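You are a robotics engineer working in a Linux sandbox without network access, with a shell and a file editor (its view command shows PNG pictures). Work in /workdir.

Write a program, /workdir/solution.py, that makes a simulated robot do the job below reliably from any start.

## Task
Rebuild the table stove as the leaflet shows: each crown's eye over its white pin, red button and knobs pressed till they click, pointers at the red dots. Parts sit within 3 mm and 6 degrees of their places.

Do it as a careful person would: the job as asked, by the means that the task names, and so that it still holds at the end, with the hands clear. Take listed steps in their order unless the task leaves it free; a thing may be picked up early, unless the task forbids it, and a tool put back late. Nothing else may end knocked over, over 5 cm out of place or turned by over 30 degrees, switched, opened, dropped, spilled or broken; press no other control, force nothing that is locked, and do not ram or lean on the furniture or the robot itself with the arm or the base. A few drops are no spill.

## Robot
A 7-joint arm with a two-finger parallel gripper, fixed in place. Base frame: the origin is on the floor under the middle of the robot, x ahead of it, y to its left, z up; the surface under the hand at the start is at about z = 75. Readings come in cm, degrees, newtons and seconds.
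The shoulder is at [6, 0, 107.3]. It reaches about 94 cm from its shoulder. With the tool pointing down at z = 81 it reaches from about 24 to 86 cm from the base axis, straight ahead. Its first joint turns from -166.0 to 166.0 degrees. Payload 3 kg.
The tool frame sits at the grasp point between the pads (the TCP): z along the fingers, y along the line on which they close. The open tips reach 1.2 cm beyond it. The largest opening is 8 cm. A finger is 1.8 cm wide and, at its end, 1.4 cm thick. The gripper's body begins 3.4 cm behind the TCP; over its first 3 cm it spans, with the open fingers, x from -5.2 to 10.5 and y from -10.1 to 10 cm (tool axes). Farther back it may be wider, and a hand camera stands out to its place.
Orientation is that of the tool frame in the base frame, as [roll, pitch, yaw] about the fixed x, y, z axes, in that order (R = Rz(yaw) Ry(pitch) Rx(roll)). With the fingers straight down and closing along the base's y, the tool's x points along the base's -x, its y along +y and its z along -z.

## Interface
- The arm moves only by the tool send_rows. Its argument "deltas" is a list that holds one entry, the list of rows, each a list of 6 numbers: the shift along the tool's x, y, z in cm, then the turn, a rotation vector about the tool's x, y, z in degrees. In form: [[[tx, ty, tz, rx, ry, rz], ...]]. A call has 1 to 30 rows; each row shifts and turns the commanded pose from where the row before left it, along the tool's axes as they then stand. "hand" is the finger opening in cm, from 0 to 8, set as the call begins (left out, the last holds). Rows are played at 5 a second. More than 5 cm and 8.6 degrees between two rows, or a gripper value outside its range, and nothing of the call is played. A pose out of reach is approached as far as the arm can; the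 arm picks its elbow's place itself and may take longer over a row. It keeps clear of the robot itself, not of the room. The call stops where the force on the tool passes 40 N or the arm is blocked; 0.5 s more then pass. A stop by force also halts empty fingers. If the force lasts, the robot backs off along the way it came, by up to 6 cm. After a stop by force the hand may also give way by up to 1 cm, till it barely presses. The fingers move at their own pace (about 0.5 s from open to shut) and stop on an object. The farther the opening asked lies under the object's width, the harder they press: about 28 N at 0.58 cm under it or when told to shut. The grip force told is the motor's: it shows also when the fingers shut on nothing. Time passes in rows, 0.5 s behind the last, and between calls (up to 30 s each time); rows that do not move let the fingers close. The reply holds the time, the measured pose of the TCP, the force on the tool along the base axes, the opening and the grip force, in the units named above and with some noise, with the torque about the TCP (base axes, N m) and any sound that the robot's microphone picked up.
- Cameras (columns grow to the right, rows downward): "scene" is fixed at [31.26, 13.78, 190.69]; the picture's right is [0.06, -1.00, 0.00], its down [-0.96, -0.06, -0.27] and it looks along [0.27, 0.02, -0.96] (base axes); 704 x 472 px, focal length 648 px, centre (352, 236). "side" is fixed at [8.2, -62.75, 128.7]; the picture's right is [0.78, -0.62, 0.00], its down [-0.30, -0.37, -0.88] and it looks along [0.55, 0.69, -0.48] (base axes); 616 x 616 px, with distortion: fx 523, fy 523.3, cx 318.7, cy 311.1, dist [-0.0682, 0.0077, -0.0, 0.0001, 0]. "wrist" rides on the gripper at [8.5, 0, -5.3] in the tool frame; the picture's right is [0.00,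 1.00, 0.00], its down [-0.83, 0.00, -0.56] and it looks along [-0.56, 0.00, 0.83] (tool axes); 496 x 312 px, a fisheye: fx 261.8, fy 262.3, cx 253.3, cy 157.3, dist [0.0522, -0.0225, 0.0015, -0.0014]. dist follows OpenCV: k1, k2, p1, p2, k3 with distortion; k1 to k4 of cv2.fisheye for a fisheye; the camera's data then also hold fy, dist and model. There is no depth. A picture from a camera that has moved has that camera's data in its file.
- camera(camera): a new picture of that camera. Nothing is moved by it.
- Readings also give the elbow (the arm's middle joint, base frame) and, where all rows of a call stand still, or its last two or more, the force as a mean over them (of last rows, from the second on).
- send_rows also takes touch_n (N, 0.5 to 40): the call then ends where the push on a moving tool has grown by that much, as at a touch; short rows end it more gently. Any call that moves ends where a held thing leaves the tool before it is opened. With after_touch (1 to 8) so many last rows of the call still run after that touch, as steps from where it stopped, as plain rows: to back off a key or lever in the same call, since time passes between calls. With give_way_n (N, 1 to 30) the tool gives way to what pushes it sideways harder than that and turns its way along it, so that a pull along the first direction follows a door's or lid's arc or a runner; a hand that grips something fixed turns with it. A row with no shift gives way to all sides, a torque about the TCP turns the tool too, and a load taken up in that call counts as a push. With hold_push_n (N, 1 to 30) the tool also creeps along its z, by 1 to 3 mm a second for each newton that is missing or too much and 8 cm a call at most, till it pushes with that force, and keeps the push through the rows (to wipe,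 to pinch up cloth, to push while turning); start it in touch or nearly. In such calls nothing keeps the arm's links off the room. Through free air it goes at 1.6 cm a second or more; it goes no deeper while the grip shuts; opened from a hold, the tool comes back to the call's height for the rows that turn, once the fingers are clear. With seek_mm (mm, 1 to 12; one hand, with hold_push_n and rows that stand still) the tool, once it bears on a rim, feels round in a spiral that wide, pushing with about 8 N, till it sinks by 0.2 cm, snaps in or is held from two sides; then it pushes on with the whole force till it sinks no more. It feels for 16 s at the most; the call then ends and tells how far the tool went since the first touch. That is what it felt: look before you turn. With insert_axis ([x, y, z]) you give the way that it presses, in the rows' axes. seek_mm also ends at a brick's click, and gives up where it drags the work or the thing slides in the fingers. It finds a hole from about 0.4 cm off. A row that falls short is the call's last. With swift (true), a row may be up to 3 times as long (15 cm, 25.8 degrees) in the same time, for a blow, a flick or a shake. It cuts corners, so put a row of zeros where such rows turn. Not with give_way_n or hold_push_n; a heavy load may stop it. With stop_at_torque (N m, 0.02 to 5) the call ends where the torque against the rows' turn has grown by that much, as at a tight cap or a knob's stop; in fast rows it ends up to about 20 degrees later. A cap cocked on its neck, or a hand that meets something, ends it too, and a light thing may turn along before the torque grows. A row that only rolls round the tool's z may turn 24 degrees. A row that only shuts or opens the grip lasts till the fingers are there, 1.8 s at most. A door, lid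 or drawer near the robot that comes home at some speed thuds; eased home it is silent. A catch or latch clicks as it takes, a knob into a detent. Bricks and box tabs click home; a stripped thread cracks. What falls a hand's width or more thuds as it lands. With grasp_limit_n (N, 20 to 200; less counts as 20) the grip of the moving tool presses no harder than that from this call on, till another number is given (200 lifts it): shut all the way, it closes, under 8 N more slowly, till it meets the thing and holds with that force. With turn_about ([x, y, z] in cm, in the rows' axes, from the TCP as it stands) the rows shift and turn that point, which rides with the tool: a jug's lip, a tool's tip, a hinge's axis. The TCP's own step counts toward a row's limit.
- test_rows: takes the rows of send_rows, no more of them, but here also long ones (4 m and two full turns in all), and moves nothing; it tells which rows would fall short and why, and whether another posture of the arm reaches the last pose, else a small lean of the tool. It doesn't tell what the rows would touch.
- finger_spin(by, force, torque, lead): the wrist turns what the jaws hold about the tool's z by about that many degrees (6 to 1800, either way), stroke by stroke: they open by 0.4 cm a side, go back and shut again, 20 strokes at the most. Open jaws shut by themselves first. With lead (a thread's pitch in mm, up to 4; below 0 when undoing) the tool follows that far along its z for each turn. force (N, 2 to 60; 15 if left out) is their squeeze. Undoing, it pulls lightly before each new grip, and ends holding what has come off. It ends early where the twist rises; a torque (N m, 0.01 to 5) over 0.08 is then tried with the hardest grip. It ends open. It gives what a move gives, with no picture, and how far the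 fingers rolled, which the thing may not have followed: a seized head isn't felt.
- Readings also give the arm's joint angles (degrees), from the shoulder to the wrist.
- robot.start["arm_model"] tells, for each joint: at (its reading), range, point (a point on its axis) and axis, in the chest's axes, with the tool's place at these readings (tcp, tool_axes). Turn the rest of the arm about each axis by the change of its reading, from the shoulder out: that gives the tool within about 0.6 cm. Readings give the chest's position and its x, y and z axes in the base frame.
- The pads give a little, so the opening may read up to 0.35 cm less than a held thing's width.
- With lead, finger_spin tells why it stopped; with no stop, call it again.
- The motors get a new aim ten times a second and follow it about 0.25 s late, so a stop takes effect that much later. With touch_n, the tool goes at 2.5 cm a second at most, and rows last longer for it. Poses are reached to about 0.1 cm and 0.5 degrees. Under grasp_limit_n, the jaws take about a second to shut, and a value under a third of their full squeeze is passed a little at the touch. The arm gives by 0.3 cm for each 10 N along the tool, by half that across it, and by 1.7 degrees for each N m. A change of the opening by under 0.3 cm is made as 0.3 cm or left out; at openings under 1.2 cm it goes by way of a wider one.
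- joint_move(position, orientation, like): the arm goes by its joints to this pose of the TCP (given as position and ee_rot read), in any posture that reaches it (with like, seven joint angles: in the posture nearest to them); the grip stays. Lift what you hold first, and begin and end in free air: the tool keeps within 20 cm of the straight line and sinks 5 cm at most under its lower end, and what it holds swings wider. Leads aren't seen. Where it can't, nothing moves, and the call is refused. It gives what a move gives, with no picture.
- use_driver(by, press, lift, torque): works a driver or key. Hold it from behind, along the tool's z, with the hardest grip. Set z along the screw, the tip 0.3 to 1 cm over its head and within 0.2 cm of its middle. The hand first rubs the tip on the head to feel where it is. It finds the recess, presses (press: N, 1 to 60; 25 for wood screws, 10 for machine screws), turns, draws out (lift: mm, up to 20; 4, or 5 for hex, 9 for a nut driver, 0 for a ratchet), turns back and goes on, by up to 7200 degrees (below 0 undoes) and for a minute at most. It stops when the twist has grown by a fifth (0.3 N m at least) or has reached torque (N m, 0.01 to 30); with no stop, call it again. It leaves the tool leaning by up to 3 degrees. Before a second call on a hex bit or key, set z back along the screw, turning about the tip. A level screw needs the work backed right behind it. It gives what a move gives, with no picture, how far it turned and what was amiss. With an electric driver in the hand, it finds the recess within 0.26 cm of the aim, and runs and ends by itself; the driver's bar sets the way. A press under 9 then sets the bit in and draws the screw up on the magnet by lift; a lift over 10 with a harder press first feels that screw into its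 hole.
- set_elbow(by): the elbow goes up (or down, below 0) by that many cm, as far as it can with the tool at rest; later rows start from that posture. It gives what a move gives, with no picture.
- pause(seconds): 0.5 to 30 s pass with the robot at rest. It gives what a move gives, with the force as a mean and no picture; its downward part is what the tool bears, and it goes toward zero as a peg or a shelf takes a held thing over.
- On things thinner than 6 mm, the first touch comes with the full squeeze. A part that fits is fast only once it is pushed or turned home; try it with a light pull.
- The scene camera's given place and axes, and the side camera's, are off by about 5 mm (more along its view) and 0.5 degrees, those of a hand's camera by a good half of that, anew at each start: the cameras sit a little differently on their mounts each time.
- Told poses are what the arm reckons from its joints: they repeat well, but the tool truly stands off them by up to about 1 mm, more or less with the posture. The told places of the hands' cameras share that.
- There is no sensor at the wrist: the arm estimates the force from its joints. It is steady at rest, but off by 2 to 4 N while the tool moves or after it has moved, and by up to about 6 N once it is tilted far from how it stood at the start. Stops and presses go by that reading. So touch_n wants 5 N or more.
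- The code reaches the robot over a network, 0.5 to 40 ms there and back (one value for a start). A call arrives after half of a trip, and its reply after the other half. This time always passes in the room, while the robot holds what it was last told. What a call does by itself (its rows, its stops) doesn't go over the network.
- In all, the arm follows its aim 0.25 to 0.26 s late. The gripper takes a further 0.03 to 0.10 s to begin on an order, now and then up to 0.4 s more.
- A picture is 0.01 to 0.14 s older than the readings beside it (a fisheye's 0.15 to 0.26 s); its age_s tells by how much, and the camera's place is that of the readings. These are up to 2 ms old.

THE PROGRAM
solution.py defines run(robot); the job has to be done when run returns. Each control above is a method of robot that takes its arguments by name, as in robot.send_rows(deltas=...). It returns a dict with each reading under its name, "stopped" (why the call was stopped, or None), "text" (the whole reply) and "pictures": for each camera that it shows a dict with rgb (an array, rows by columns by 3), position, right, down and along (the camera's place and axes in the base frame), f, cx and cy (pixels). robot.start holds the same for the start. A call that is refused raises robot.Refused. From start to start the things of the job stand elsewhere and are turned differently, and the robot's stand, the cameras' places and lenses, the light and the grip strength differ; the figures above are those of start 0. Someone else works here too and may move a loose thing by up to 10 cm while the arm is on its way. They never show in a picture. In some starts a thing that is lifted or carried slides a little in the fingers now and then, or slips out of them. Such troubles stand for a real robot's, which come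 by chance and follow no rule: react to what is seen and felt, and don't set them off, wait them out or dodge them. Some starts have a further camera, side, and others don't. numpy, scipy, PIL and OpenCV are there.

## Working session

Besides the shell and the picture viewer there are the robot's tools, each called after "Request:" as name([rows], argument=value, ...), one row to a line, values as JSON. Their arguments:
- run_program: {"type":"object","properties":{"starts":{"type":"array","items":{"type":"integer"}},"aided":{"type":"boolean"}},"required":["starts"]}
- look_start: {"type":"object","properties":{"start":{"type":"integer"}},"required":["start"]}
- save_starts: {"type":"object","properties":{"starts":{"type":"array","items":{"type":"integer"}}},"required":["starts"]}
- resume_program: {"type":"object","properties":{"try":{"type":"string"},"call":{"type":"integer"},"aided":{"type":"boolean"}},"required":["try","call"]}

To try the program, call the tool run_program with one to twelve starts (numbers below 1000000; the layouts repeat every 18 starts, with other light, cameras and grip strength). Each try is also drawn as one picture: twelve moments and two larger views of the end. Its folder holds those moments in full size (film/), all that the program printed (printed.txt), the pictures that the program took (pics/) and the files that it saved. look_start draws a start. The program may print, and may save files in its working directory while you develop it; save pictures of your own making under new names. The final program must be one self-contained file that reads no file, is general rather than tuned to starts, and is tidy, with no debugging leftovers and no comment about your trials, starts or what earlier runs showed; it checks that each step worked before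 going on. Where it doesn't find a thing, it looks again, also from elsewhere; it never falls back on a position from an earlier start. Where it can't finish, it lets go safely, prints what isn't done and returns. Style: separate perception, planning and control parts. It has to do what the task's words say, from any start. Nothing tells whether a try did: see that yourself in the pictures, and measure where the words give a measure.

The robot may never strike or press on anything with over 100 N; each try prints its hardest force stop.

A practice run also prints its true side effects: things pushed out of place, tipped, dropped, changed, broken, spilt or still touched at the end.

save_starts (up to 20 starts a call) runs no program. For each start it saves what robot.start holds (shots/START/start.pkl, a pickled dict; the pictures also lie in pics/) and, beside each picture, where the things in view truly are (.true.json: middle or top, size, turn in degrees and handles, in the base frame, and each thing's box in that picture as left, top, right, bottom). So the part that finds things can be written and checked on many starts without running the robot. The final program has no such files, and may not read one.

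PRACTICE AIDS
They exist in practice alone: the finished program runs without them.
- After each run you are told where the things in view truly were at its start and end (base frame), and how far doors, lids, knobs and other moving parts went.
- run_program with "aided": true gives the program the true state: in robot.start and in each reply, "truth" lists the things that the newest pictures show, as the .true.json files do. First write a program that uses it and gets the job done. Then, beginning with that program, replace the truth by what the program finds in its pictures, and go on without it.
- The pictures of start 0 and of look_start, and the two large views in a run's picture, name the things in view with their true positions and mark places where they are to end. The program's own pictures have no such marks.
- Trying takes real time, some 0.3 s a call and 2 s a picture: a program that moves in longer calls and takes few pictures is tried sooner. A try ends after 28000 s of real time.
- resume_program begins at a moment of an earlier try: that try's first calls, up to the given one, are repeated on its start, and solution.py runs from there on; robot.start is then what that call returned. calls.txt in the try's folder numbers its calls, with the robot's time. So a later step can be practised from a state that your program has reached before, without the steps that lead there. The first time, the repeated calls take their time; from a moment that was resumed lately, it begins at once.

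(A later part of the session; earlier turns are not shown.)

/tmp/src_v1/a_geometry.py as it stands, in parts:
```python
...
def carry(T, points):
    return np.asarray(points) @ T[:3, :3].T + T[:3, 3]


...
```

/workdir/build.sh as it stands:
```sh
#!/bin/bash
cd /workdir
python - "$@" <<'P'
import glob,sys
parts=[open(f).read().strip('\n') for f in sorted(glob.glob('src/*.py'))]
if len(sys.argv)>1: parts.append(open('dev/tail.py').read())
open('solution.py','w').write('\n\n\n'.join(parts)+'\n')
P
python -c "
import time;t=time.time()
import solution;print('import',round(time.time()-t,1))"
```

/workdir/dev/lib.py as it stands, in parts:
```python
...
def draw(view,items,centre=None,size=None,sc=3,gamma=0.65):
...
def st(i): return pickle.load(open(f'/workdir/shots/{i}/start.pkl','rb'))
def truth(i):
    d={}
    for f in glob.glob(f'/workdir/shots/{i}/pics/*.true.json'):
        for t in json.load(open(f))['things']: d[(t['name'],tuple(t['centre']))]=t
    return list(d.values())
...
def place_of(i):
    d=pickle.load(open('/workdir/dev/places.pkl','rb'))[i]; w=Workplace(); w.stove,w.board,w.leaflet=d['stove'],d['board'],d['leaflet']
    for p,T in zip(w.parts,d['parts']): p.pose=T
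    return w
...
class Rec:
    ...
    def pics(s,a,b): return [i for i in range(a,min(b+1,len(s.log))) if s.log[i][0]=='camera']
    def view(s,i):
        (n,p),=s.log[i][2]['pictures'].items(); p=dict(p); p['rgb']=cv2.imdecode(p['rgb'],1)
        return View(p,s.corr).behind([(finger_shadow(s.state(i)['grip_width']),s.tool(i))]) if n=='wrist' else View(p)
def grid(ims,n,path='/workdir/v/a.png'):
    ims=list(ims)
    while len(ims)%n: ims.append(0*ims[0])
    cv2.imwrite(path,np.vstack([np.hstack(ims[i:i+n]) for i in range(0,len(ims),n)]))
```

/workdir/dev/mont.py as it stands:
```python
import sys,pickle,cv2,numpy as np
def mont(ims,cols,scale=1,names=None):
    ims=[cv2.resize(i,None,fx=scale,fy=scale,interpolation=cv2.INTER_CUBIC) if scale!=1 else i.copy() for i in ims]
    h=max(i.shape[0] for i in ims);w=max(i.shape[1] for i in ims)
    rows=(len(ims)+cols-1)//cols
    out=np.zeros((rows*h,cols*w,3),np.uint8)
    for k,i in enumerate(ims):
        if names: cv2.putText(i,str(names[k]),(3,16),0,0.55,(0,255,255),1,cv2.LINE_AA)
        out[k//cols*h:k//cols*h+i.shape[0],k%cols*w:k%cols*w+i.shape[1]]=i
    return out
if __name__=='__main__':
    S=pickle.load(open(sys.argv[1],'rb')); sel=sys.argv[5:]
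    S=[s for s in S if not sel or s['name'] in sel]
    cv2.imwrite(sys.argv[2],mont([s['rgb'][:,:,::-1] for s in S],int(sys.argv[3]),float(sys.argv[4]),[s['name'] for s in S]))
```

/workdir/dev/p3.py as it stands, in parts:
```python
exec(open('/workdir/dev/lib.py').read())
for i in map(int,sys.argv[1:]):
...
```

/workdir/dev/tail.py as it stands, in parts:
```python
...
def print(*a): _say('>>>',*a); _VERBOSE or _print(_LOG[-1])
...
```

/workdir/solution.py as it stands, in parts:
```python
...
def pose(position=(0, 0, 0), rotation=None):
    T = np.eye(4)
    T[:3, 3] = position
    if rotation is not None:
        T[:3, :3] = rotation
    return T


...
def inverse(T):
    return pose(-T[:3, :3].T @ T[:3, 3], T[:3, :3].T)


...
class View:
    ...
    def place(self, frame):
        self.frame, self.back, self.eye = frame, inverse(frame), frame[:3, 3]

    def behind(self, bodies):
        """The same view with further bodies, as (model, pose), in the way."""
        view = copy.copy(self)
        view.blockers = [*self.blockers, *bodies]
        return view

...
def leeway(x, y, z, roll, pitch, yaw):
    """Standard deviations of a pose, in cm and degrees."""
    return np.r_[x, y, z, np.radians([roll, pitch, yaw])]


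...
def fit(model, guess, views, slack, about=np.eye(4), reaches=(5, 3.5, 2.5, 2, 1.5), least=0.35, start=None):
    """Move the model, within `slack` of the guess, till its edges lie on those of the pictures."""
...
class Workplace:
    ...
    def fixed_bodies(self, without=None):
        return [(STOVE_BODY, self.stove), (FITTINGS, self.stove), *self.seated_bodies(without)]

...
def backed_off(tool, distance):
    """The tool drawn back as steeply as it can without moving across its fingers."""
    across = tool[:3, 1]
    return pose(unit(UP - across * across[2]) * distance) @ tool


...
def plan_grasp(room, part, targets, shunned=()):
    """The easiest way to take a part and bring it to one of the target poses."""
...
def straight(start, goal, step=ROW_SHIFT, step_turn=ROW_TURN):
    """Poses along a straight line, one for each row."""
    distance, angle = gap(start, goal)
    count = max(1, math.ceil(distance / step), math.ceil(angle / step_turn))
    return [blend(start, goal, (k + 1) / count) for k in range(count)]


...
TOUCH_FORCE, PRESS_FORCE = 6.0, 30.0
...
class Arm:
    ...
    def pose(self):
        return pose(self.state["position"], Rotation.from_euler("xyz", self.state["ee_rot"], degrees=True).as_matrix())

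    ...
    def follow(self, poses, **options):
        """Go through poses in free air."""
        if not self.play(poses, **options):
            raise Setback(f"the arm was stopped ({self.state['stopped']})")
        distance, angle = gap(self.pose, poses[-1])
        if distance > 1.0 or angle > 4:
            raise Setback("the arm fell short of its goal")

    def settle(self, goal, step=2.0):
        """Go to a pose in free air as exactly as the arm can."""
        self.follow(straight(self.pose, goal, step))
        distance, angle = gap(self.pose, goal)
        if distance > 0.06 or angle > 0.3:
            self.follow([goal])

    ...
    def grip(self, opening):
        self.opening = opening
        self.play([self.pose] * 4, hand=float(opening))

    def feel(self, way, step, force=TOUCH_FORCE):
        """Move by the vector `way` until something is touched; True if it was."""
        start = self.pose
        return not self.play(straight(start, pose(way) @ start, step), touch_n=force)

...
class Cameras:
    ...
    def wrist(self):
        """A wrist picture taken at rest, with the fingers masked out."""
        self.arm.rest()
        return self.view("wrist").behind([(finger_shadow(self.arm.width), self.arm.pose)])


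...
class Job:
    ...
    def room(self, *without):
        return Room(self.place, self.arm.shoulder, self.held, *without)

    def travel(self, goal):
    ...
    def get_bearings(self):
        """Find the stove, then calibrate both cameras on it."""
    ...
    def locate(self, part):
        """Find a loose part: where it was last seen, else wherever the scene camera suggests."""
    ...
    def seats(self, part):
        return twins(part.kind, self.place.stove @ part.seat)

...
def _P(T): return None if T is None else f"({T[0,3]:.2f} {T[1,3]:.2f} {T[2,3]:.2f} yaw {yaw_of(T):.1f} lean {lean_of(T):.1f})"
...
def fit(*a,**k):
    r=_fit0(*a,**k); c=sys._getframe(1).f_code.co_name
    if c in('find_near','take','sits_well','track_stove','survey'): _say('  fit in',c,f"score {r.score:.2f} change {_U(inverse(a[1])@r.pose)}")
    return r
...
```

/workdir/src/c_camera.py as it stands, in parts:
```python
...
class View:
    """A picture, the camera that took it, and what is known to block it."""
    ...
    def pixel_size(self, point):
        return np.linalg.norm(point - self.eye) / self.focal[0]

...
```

```bash
cd /workdir && grep -n "" runs/010_start2/log.txt | sed -n '/left pan support True/,$p' | cut -c1-220 | head -120
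```

```text
136:#344 t486 insert left pan support True left [0.02 -0.01 -0.04 | 0.2 0.2 0.1] head -46 lean 31 reach 68.8 bend 81 roll 47 j7 54.1
137:#349 t492   fit in track_stove score 0.74 change [0.02 -0.02 0.08 | -0.1 0.0 -0.0]
138:#349 t492   fit in sits_well score 0.73 change [0.02 -0.05 0.02 | -0.1 0.2 -0.2]
139:#349 t492 sits_well left pan support True [0.02 -0.05 0.02 | -0.1 0.2 -0.2]
140:#349 t492 install ==== left pan support True
141:#356 t501   identify 2 views score 0.65 (83.73 -24.12 75.69 yaw 14.5 lean 7.0)
142:#356 t501   fit in find_near score 0.34 change [0.01 -0.20 -0.19 | 3.0 -0.8 0.1]
143:#356 t501 examine right pan support at [ 83.9 -24.6  77.1] -> True (83.73 -24.12 75.69 yaw 14.5 lean 7.0)
144:#356 t501 plan_grasp right pan support cost 0.0 [4.63 4.63 3.95 | 0.0 0.0 45.0] head 149 lean 7 reach 68.2 bend 60 roll -171
145:#360 t508   fit in take score 0.71 change [-0.02 -0.01 0.00 | 0.1 -0.2 0.1]
146:#368 t517 find_in_hand score 0.76 change [0.04 -0.04 -0.06 | 0.2 -0.3 0.0] width 0.68
147:#373 t526 find_in_hand score 0.57 change [0.10 0.01 -0.11 | -0.1 2.4 4.5] width 0.68
148:#373 t526   fit in track_stove score 0.58 change [0.04 -0.07 0.14 | -0.2 -0.0 0.2]
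149:#377 t530 find_in_hand score 0.55 change [0.00 -0.02 -0.01 | -0.4 0.1 -0.2] width 0.68
150:#377 t530   fit in track_stove score 0.58 change [-0.07 0.05 -0.08 | -0.2 0.0 -0.3]
151:#381 t536    ! stopped in row 9: the force on the tool changed by as much a None [74.6, 2.68, 86.49] [-1.6, -0.9, 2.9] 0.7 
152:#382 t538    ! stopped in row 8: the force on the tool changed by as much a None [74.57, 2.68, 86.53] [-2.1, -0.8, 2.4] 0.7 
153:#382 t538 insert right pan support False left [-0.05 0.01 -0.65 | 0.2 0.4 -0.4] head -49 lean 3 reach 60.5 bend 51 roll 49 j7 53.6
154:#387 t541 find_in_hand score 0.61 change [-0.10 0.06 0.10 | -0.3 -1.2 -0.9] width 0.68
155:#387 t541   fit in track_stove score 0.59 change [0.01 0.02 -0.05 | 0.2 0.1 0.0]
156:#391 t547    ! stopped in row 9: the force on the tool changed by as much a None [74.67, 2.64, 86.47] [-1.7, -0.2, 2.4] 0.7 
157:#392 t549    ! stopped in row 8: the force on the tool changed by as much a None [74.64, 2.65, 86.43] [-0.8, 0.4, 1.7] 0.68 
158:#392 t549 insert right pan support False left [-0.01 -0.01 -0.70 | 0.5 0.1 -0.2] head -48 lean 1 reach 60.1 bend 49 roll 49 j7 53.8
159:#397 t553 find_in_hand score 0.64 change [0.05 -0.01 0.01 | 0.1 -2.2 -0.0] width 0.68
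160:#397 t553   fit in track_stove score 0.58 change [0.02 0.01 -0.01 | 0.2 0.1 0.0]
161:#400 t556 find_in_hand score 0.61 change [-0.05 0.02 -0.01 | -0.1 -0.0 -0.0] width 0.68
162:#400 t556   fit in track_stove score 0.58 change [0.00 -0.03 -0.01 | 0.1 0.0 0.0]
163:#404 t562    ! stopped in row 11: the force on the tool changed by as much  None [74.81, 2.62, 86.21] [-1.9, -2.0, 2.8] 0.7 
164:#405 t564    ! stopped in row 7: the force on the tool changed by as much a None [74.85, 2.61, 86.15] [-1.5, -2.2, 2.1] 0.7 
165:#405 t564 insert right pan support False left [-0.20 0.14 -0.42 | 0.1 0.2 -0.1] head -48 lean 1 reach 59.6 bend 45 roll 51 j7 54.8
166:#410 t567 find_in_hand score 0.30 change [-0.10 -0.01 0.04 | 0.3 -0.4 0.1] width 0.68
167:#410 t567   fit in track_stove score 0.61 change [-0.01 -0.00 -0.02 | 0.1 -0.0 -0.0]
168:#414 t573    ! stopped in row 7: the force on the tool changed by as much a None [74.52, 2.56, 86.45] [-1.1, 1.4, -0.3] 0.68 
169:#415 t575    ! stopped in row 7: the force on the tool changed by as much a None [74.57, 2.53, 86.38] [-1.5, 0.3, -0.7] 0.68 
170:#415 t575 insert right pan support False left [0.01 -0.11 -0.69 | 0.3 -0.0 -0.1] head -48 lean 2 reach 59.3 bend 45 roll 52 j7 55.4
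171:#420 t578 find_in_hand score 0.29 change [-0.00 -0.02 0.05 | 0.2 0.1 0.2] width 0.68
172:#420 t578   fit in track_stove score 0.59 change [0.00 0.00 0.02 | 0.1 0.0 0.0]
173:#423 t583    ! stopped in row 8: the force on the tool changed by as much a None [74.69, 2.63, 86.35] [-1.1, -0.3, 2.5] 0.68 
174:#424 t585    ! stopped in row 7: the force on the tool changed by as much a None [74.73, 2.62, 86.3] [-2.2, -0.3, 2.4] 0.68 
175:#424 t585 insert right pan support False left [-0.02 0.08 -0.64 | 0.4 0.4 -0.4] head -48 lean 1 reach 59.7 bend 46 roll 52 j7 55.1
176:#429 t588 find_in_hand score 0.31 change [0.00 0.00 -0.01 | 0.2 -0.2 0.1] width 0.68
177:#429 t588   fit in track_stove score 0.62 change [-0.00 0.00 -0.03 | 0.0 -0.0 -0.0]
178:#433 t594    ! stopped in row 9: the force on the tool changed by as much a None [74.75, 2.47, 86.34] [-1.9, 0.0, 1.9] 0.68 
179:#434 t596    ! stopped in row 9: the force on the tool changed by as much a None [74.81, 2.51, 86.18] [0.4, -0.7, 2.4] 0.68 
180:#434 t596 insert right pan support False left [-0.16 0.06 -0.53 | 0.3 0.4 -0.5] head -48 lean 2 reach 59.7 bend 46 roll 52 j7 54.9
181:#435 t598 >>> The right pan support: it does not go into its seat.
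182:#441 t609    ! stopped in row 14: the force on the tool changed by as much  None [51.94, -27.01, 79.12] [-2.5, 0.0, 0.4] 0.68 
183:#453 t624   identify 2 views score 0.69 (46.32 -23.04 75.51 yaw 9.8 lean 5.2)
184:#453 t624   fit in find_near score 0.66 change [0.02 -0.00 0.48 | 0.1 4.6 0.0]
185:#453 t624 examine right pan support at [ 46.5 -23.2  77.2] -> True (46.34 -23.03 75.48 yaw 9.8 lean 4.6)
186:#453 t624 plan_grasp right pan support cost 0.0 [4.63 4.63 3.95 | 0.0 0.0 45.0] head -35 lean 5 reach 46.3 bend 29 roll 11
187:#457 t630   fit in take score 0.72 change [0.02 -0.01 0.05 | -0.1 0.0 0.0]
188:#465 t639 find_in_hand score 0.74 change [-0.07 0.01 -0.03 | -0.1 0.2 -0.2] width 0.68
189:#469 t646 find_in_hand score 0.70 change [0.02 -0.01 -0.00 | -0.0 0.8 0.3] width 0.68
190:#469 t646   fit in track_stove score 0.67 change [-0.04 -0.01 0.02 | 0.0 -0.0 0.1]
191:#473 t650 find_in_hand score 0.65 change [0.02 0.02 0.01 | -0.1 0.2 0.0] width 0.68
192:#473 t650   fit in track_stove score 0.61 change [0.07 0.01 -0.02 | -0.0 -0.0 -0.1]
193:#477 t655    ! stopped in row 9: the force on the tool changed by as much a None [74.74, 2.62, 86.23] [-2.5, -0.4, 0.6] 0.68 
194:#478 t657    ! stopped in row 7: the force on the tool changed by as much a None [74.76, 2.57, 86.18] [-0.6, -1.0, -0.3] 0.68 
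195:#478 t657 insert right pan support False left [-0.08 0.02 -0.51 | 0.3 -0.2 -0.2] head -45 lean 1 reach 60.2 bend 48 roll 46 j7 45.6
196:#483 t661 find_in_hand score 0.32 change [0.01 -0.01 -0.11 | -0.5 -2.0 0.5] width 0.68
197:#483 t661   fit in track_stove score 0.59 change [-0.05 0.00 0.02 | 0.0 0.0 0.0]
198:#486 t664 find_in_hand score 0.42 change [0.25 -0.03 -0.02 | -1.0 -1.4 0.3] width 0.68
199:#486 t664   fit in track_stove score 0.59 change [0.02 0.01 -0.01 | 0.1 0.0 0.0]
200:#489 t669    ! stopped in row 11: the force on the tool changed by as much  None [74.53, 2.87, 86.43] [-0.5, -0.3, 2.3] 0.68 
201:#490 t670    ! stopped in row 6: the force on the tool changed by as much a None [74.56, 2.83, 86.43] [-1.4, -0.2, 2.2] 0.68 
202:#490 t670 insert right pan support False left [-0.05 0.08 -0.62 | 0.6 0.3 0.1] head -46 lean 2 reach 58.9 bend 43 roll 49 j7 47.9
203:#495 t674 find_in_hand score 0.54 change [-0.12 -0.01 0.06 | 0.4 -1.3 1.3] width 0.68
204:#495 t674   fit in track_stove score 0.61 change [0.02 -0.04 -0.03 | 0.0 -0.0 0.0]
205:#499 t678 find_in_hand score 0.59 change [-0.05 0.01 0.08 | 0.5 0.1 0.8] width 0.68
206:#499 t678   fit in track_stove score 0.56 change [-0.01 0.01 0.03 | -0.0 0.0 0.0]
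207:#503 t683    ! stopped in row 10: the force on the tool changed by as much  None [74.74, 2.65, 86.27] [-0.2, 0.2, 3.2] 0.68 
208:#504 t686    ! stopped in row 8: the force on the tool changed by as much a None [74.79, 2.53, 86.0] [1.4, -0.8, 2.5] 0.68 
209:#504 t686 insert right pan support True left [-0.26 0.04 -0.31 | 0.5 0.2 0.2] head -48 lean 3 reach 59.1 bend 43 roll 52 j7 50.9
210:#509 t692   fit in track_stove score 0.68 change [0.03 0.00 -0.03 | 0.0 0.0 -0.0]
211:#509 t692   fit in sits_well score 0.44 change [0.04 0.05 -0.07 | 1.1 -0.3 1.1]
212:#509 t692 sits_well right pan support True [0.04 0.05 -0.07 | 1.1 -0.3 1.1]
213:#509 t692 install ==== right pan support True
214:#519 t706   identify 2 views score 0.74 (65.36 39.67 76.20 yaw -59.7 lean 0.4)
215:#519 t706   fit in find_near score 0.73 change [0.01 0.00 0.01 | -0.1 0.1 -0.2]
216:#519 t706 examine left knob at [65.4 39.7 76.6] -> True (65.37 39.67 76.21 yaw -59.8 lean 0.2)
217:#519 t706 plan_grasp left knob cost 2.4 [-0.25 0.00 2.72 | -18.8 0.0 179.0] head 120 lean 12 reach 63.6 bend 48 roll -73
218:#524 t713   fit in take score 0.88 change [0.02 0.02 -0.01 | -0.0 -0.0 -0.0]
219:#532 t722 find_in_hand score 0.88 change [0.03 -0.05 -0.10 | -0.1 -0.9 0.1] width 3.33
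220:#536 t725 find_in_hand score 0.89 change [0.01 0.02 0.00 | -0.2 0.1 -0.3] width 3.33
221:#536 t725   fit in track_stove score 0.74 change [-0.04 0.02 -0.04 | -0.3 -0.1 -0.0]
222:#540 t728 find_in_hand score 0.88 change [-0.03 -0.01 0.02 | 0.0 0.1 0.2] width 3.33
223:#540 t728   fit in track_stove score 0.74 change [0.01 0.00 0.08 | -0.1 -0.1 0.0]
224:#544 t735    ! stopped in row 18: the force on the tool changed by as much  None [58.32, 25.13, 84.65] [-1.8, -0.2, 3.0] 3.33 
225:#550 t741    ! None snap [58.33, 25.13, 84.52] [-5.8, -3.7, 22.3] 3.33 
226:#551 t741 insert left knob True left [-0.03 0.01 0.01 | 0.1 0.2 -0.1] head 90 lean 12 reach 51.4 bend 43 roll -51 j7 -41.8
227:#556 t747   fit in track_stove score 0.73 change [0.04 0.01 -0.04 | -0.1 -0.0 -0.0]
228:#556 t747   fit in sits_well score 0.83 change [-0.01 0.01 -0.02 | -0.0 0.1 -0.1]
229:#556 t747 sits_well left knob True [-0.01 0.01 -0.02 | -0.0 0.1 -0.1]
230:#556 t747 install ==== left knob True
231:#566 t758   identify 2 views score 0.72 (65.46 -7.48 76.18 yaw -121.5 lean 0.3)
232:#566 t758   fit in find_near score 0.72 change [-0.00 0.00 -0.02 | -0.1 -0.1 -0.0]
233:#566 t758 examine right knob at [65.5 -7.6 76.4] -> True (65.47 -7.48 76.18 yaw -121.5 lean 0.1)
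234:#566 t758 plan_grasp right knob cost 2.5 [0.25 -0.00 2.72 | 18.8 -0.0 179.0] head 59 lean 12 reach 50.7 bend 26 roll -89
235:#571 t765   fit in take score 0.90 change [-0.03 0.01 -0.01 | -0.0 -0.3 0.0]
236:#579 t773 find_in_hand score 0.82 change [-0.07 -0.00 -0.04 | -0.2 2.3 -0.6] width 3.35
237:#583 t777 find_in_hand score 0.79 change [0.04 -0.03 0.04 | 0.0 -2.4 -0.2] width 3.35
238:#583 t777   fit in track_stove score 0.37 change [-0.07 -0.01 0.01 | 0.1 0.0 -0.0]
239:#585 t782   fit in survey score 0.43 change [-0.04 -0.00 -0.02 | 0.0 0.0 -0.0]
240:#585 t782 take_stock right knob (58.42 7.20 88.01 yaw -90.1 lean 2.2); red button None
241:#589 t789 find_in_hand score 0.51 change [0.45 0.02 -0.12 | 0.2 -7.0 -0.6] width 3.3
242:#589 t789   fit in track_stove score 0.37 change [-0.10 0.04 -0.02 | -0.0 0.1 0.1]
243:#591 t796    ! stopped in row 22: the held thing left the tool; the command None [17.65, -37.99, 111.96] [-1.5, 0.6, 0.7] 0.0 
244:#591 t796 >>> The right knob: the arm was stopped (stopped in row 22: the held thing left the tool; the commanded pose is now the measured one).
245:#592 t797    ! None thud [17.65, -37.99, 111.96] [-1.5, 0.8, 0.6] 1.3 
246:#595 t799   fit in survey score 0.43 change [-0.03 -0.00 -0.01 | 0.0 0.0 -0.0]
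247:#595 t799 take_stock right knob (92.62 51.80 75.14 yaw -167.0 lean 10.9); red button None
248:#596 t804 >>> The right knob: no viewpoint is in reach.
249:#599 t808 >>> The right knob: no viewpoint is in reach.
250:#602 t812 >>> The right knob: no viewpoint is in reach.
251:#605 t816 >>> The right knob: no viewpoint is in reach.
252:#608 t820 >>> The right knob: no viewpoint is in reach.
253:#611 t824 >>> The right knob: no viewpoint is in reach.
254:#613 t826 install ==== right knob False
255:#614 t828 >>> Not done: right knob, red button.
```

```bash
cd /workdir && export OMP_NUM_THREADS=1 OPENBLAS_NUM_THREADS=1 && cat > dev/q2.py <<'E'
exec(open('/workdir/dev/lib.py').read())
r=Rec(sys.argv[1]); ids=r.pics(int(sys.argv[2]),int(sys.argv[3])); print(ids)
ims=[]
for i in ids:
    v=r.view(i); im=(255*(v.rgb[:,:,::-1]/255.)**0.75).astype(np.uint8); im=cv2.resize(im,(744,468),interpolation=cv2.INTER_CUBIC); cv2.putText(im,str(i),(10,30),0,1,(0,255,0),2); ims.append(im)
grid(ims,2)
E
python dev/q2.py 010_start2 354 380
```

```text
[356, 360, 368, 373, 377]
```

View /workdir/v/a.png

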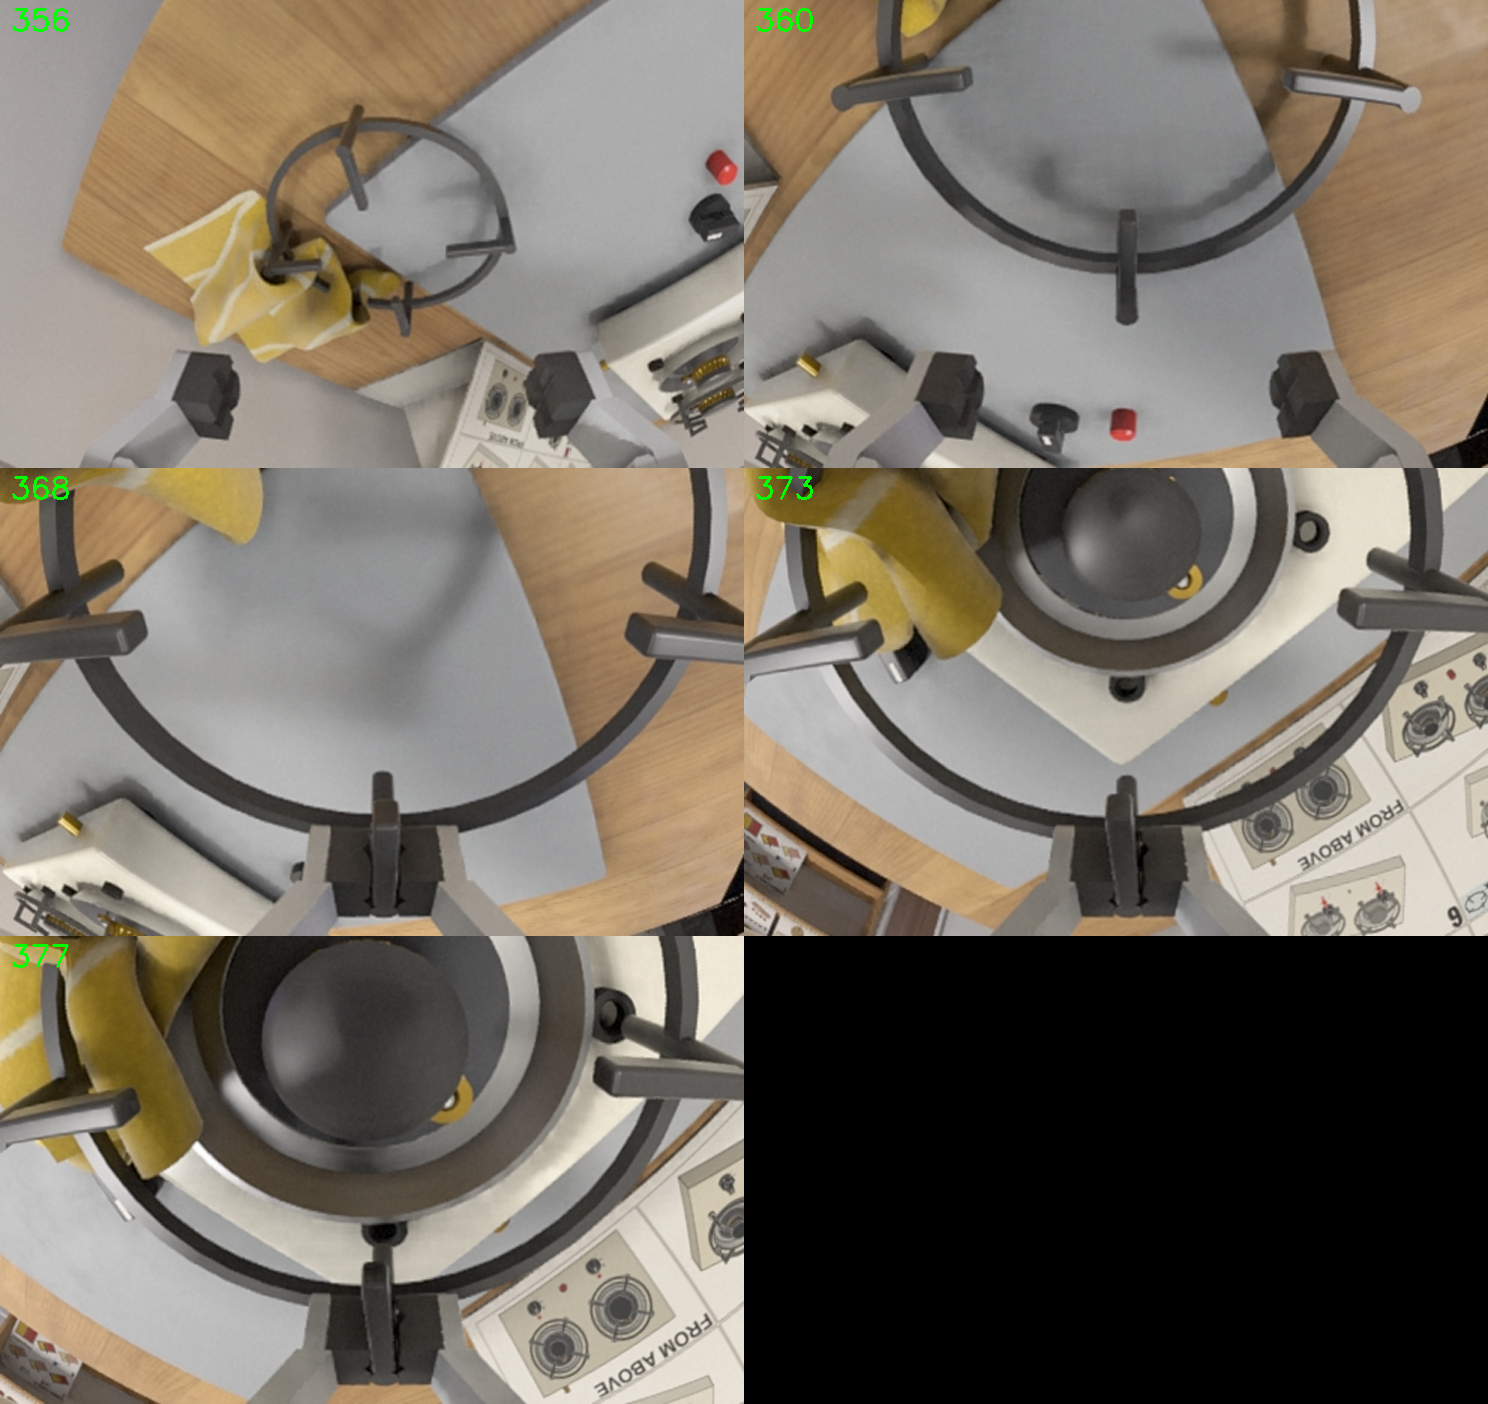

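```bash
cd /workdir && export OMP_NUM_THREADS=1 OPENBLAS_NUM_THREADS=1 && cat > dev/q3.py <<'E'
exec(open('/workdir/dev/lib.py').read())
ims=[]
for i in range(18):
    tr=truth(i)
    names=sorted(set(t['name'] for t in tr))
    if i==0: print(names)
    sup=[t for t in tr if 'support' in t['name']]
    for t in tr:
        if 'napkin' in t['name'] or 'towel' in t['name'] or 'cloth' in t['name']:
            d=min(np.linalg.norm(np.array(t['centre'][:2])-s['centre'][:2]) for s in sup)
            print(i,t['name'],t['centre'],t['size'],'d support %.1f'%d)
E
python dev/q3.py
cat > dev/q4.py <<'E'
exec(open('/workdir/dev/lib.py').read())
r=Rec('010_start2'); ims=[]
for i in r.pics(350,357):
    v=r.view(i); ims.append(draw(v,[],(88,-27,77),150,6,0.8))
grid(ims,2)
E
python dev/q4.py
```

```text
['black stove knob', 'cream table stove', 'large black burner lid', 'large brass crown', 'red spark button', 'round pan support', 'small black burner lid', 'small brass crown', 'steel drip ring']
```

View /workdir/v/a.png

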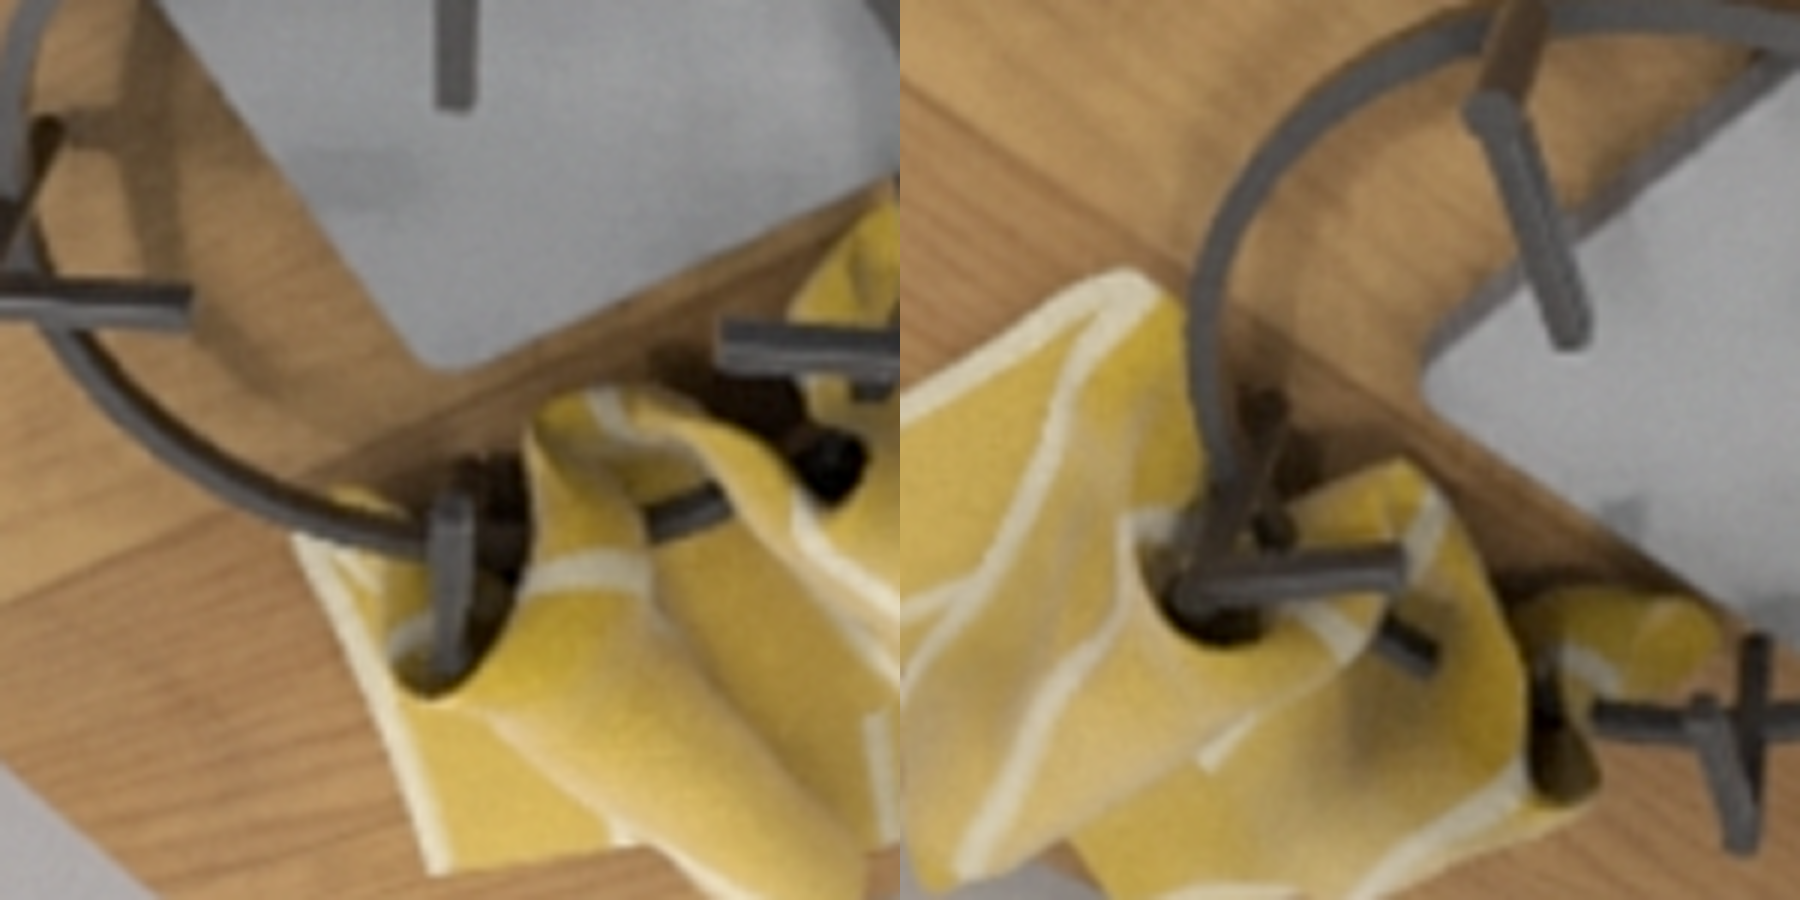

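```bash
cd /workdir && export OMP_NUM_THREADS=1 OPENBLAS_NUM_THREADS=1 && cat > dev/q3.py <<'E'
exec(open('/workdir/dev/lib.py').read())
ims=[]
for i in range(18):
    s=st(i); w=place_of(i); v=View(s['pictures']['scene'])
    for p in w.parts[6:8]:
        c=carry(p.pose,p.kind.middle); n=int(34/v.pixel_size(c))
        im=cv2.resize(draw(v,[],c,n,1,0.8),(300,300),interpolation=cv2.INTER_CUBIC); cv2.putText(im,f"{i} {p.name[0]}",(5,25),0,0.8,(0,255,0),2); ims.append(im)
grid(ims,6)
E
python dev/q3.py
```

```text
(no output)
```

View /workdir/v/a.png

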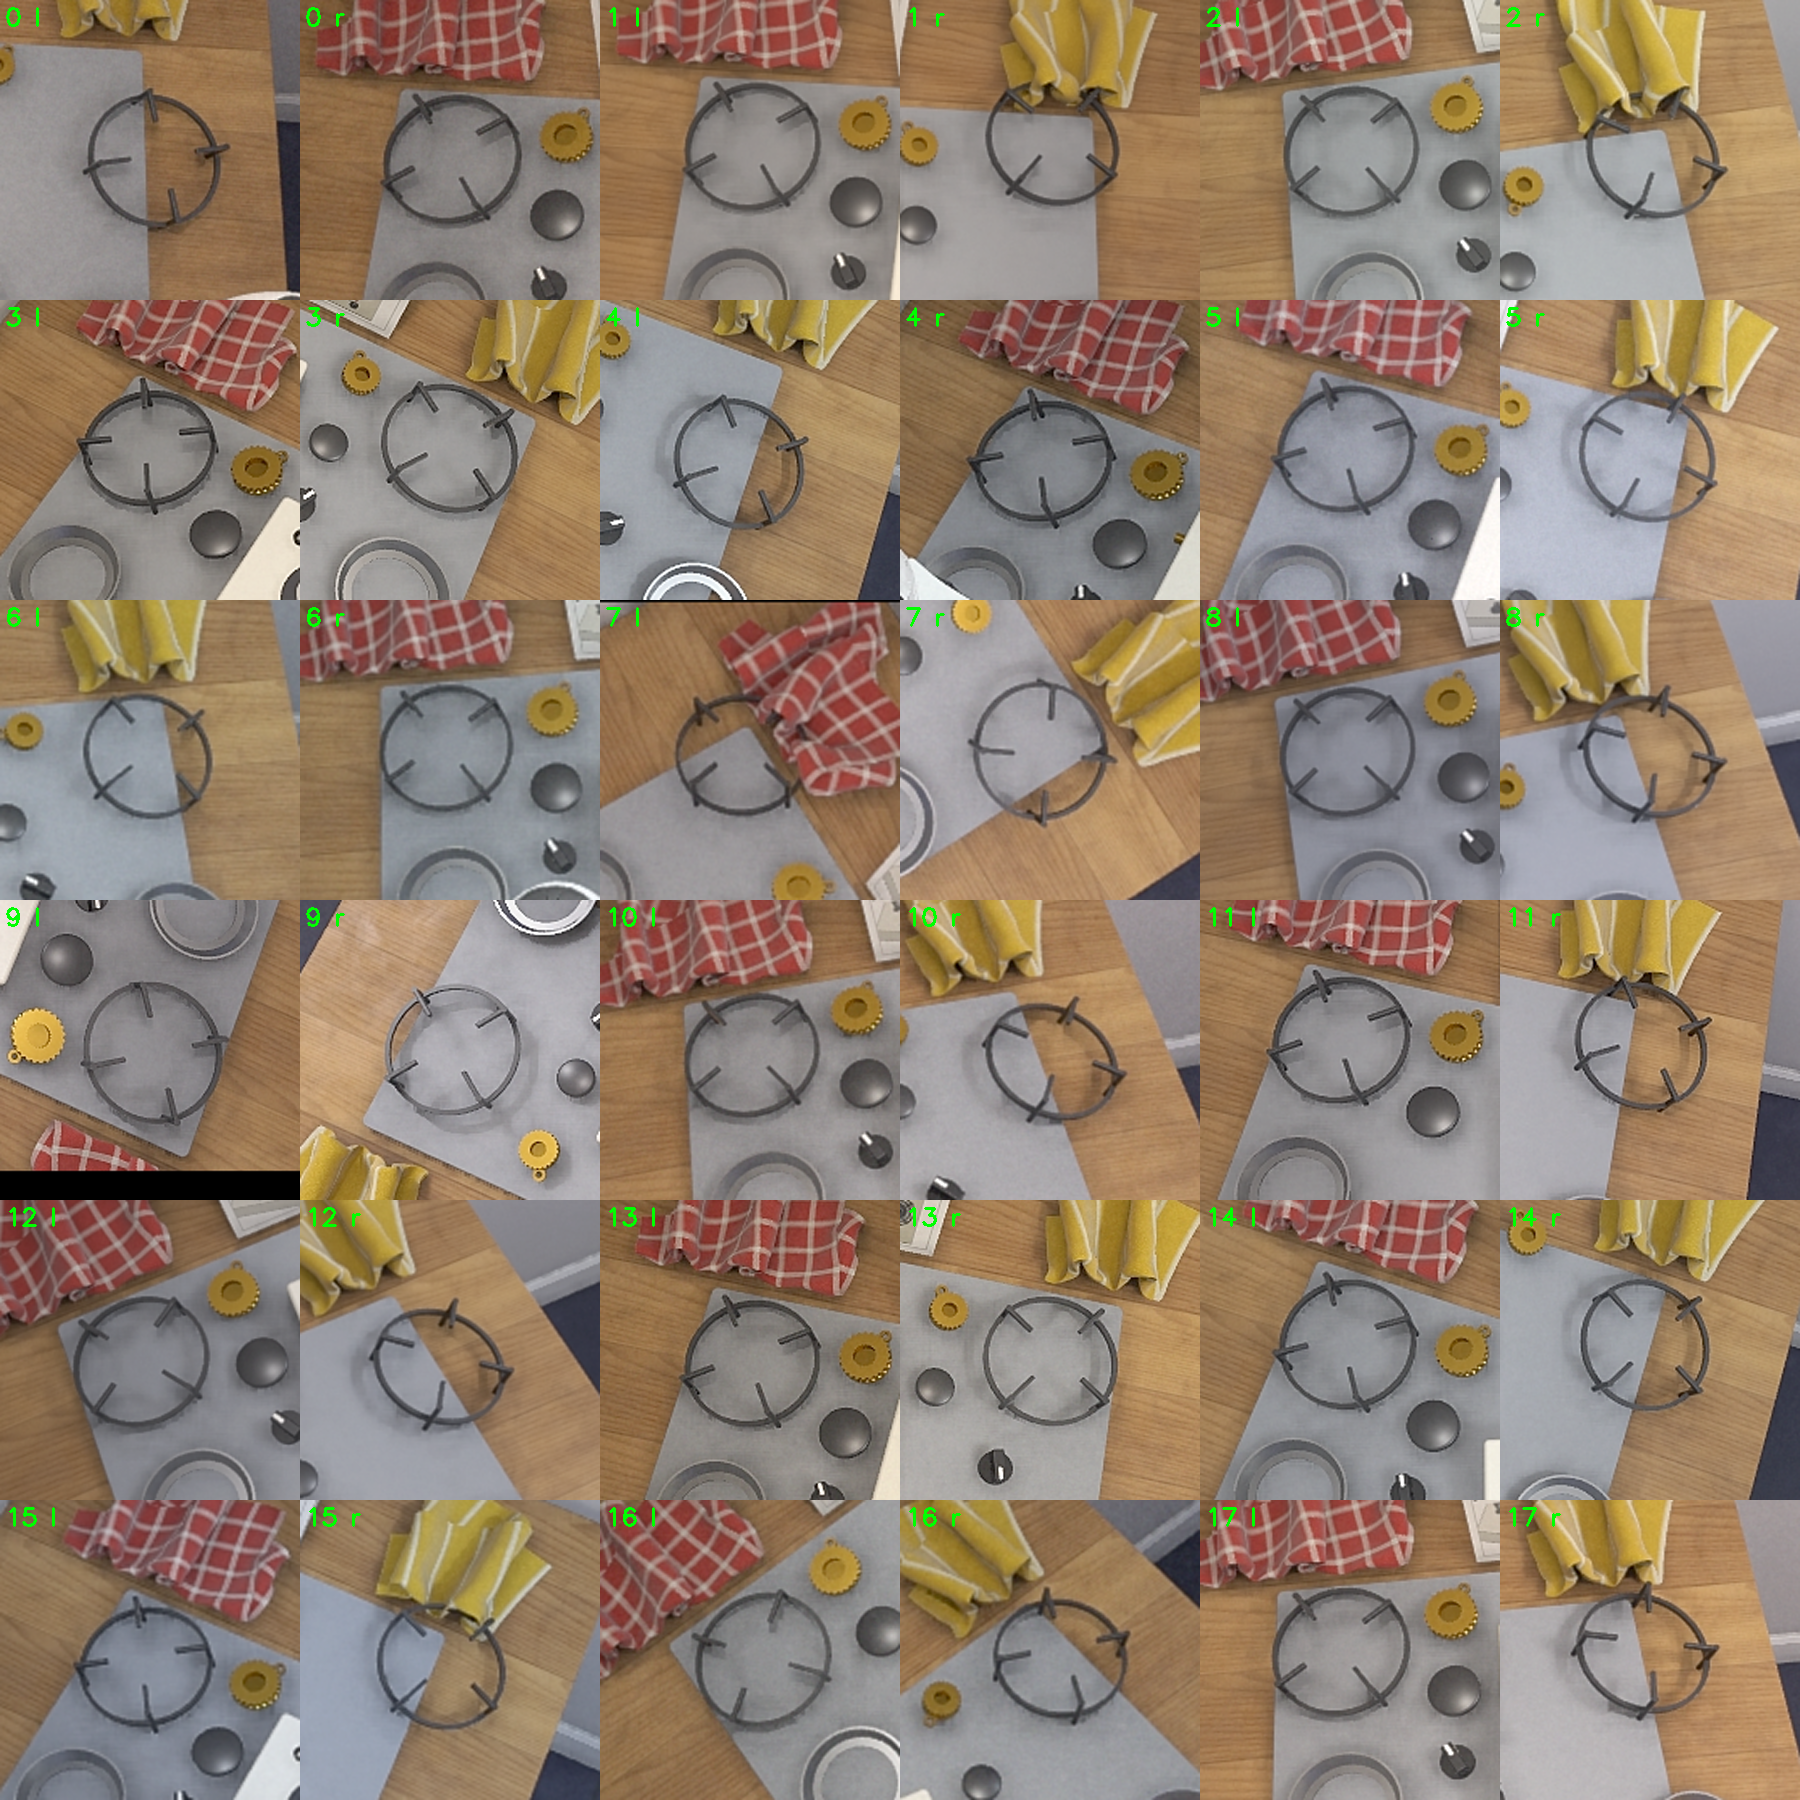

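```bash
cd /workdir && cat runs/010_start2/printed.txt | tail -30; cat > dev/x_nap.py <<'E'
def _run(robot):
    job=Job(robot); job.get_bearings()
    part=max(job.place.parts[6:8],key=lambda p:(inverse(job.place.board)@p.pose)[1,3])
    job.locate(part); plan=plan_grasp(job.room(part),part,job.seats(part))
    self=job
    _, grasp, part.pose = plan
    self.travel(backed_off(part.pose @ grasp.take, 4.0))
    view = self.cameras.wrist().behind(self.place.fixed_bodies(part))
    found = fit(part.kind.model, part.pose, [view], leeway(0.12, 0.12, 0.05, 0.4, 0.4, 0.6), grasp.take, least=0.2)
    part.pose = found.pose
    goal = part.pose @ grasp.take
    self.arm.follow(straight(self.arm.pose, backed_off(goal, 2.5)), hand=float(grasp.opening))
    self.arm.settle(backed_off(goal, 2.4))
    for _ in range(2):
        way = goal[:3, 3] - self.arm.pose[:3, 3]
        if np.linalg.norm(way) > 0.25:
            self.arm.feel(way, 0.25, TOUCH_FORCE + 1)
    self.arm.grip(0.0)
    print('held',self.arm.width,_P(part.pose),'board',_P(job.place.board),'tool',_P(self.arm.pose), list(robot.start['pictures']))
    pickle.dump(dict(part=part.pose,board=job.place.board,stove=job.place.stove,tool=self.arm.pose),open('held.pkl','wb'))
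E
./build.sh dev && cat dev/x_nap.py >> solution.py
```

```text
#123 t177 >>> The large crown: the arm was stopped (stopped in row 4: the held thing left the tool; the commanded pose is now the measured one).
#435 t598 >>> The right pan support: it does not go into its seat.
#591 t796 >>> The right knob: the arm was stopped (stopped in row 22: the held thing left the tool; the commanded pose is now the measured one).
#596 t804 >>> The right knob: no viewpoint is in reach.
#599 t808 >>> The right knob: no viewpoint is in reach.
#602 t812 >>> The right knob: no viewpoint is in reach.
#605 t816 >>> The right knob: no viewpoint is in reach.
#608 t820 >>> The right knob: no viewpoint is in reach.
#611 t824 >>> The right knob: no viewpoint is in reach.
#614 t828 >>> Not done: right knob, red button.
import 0.6
```

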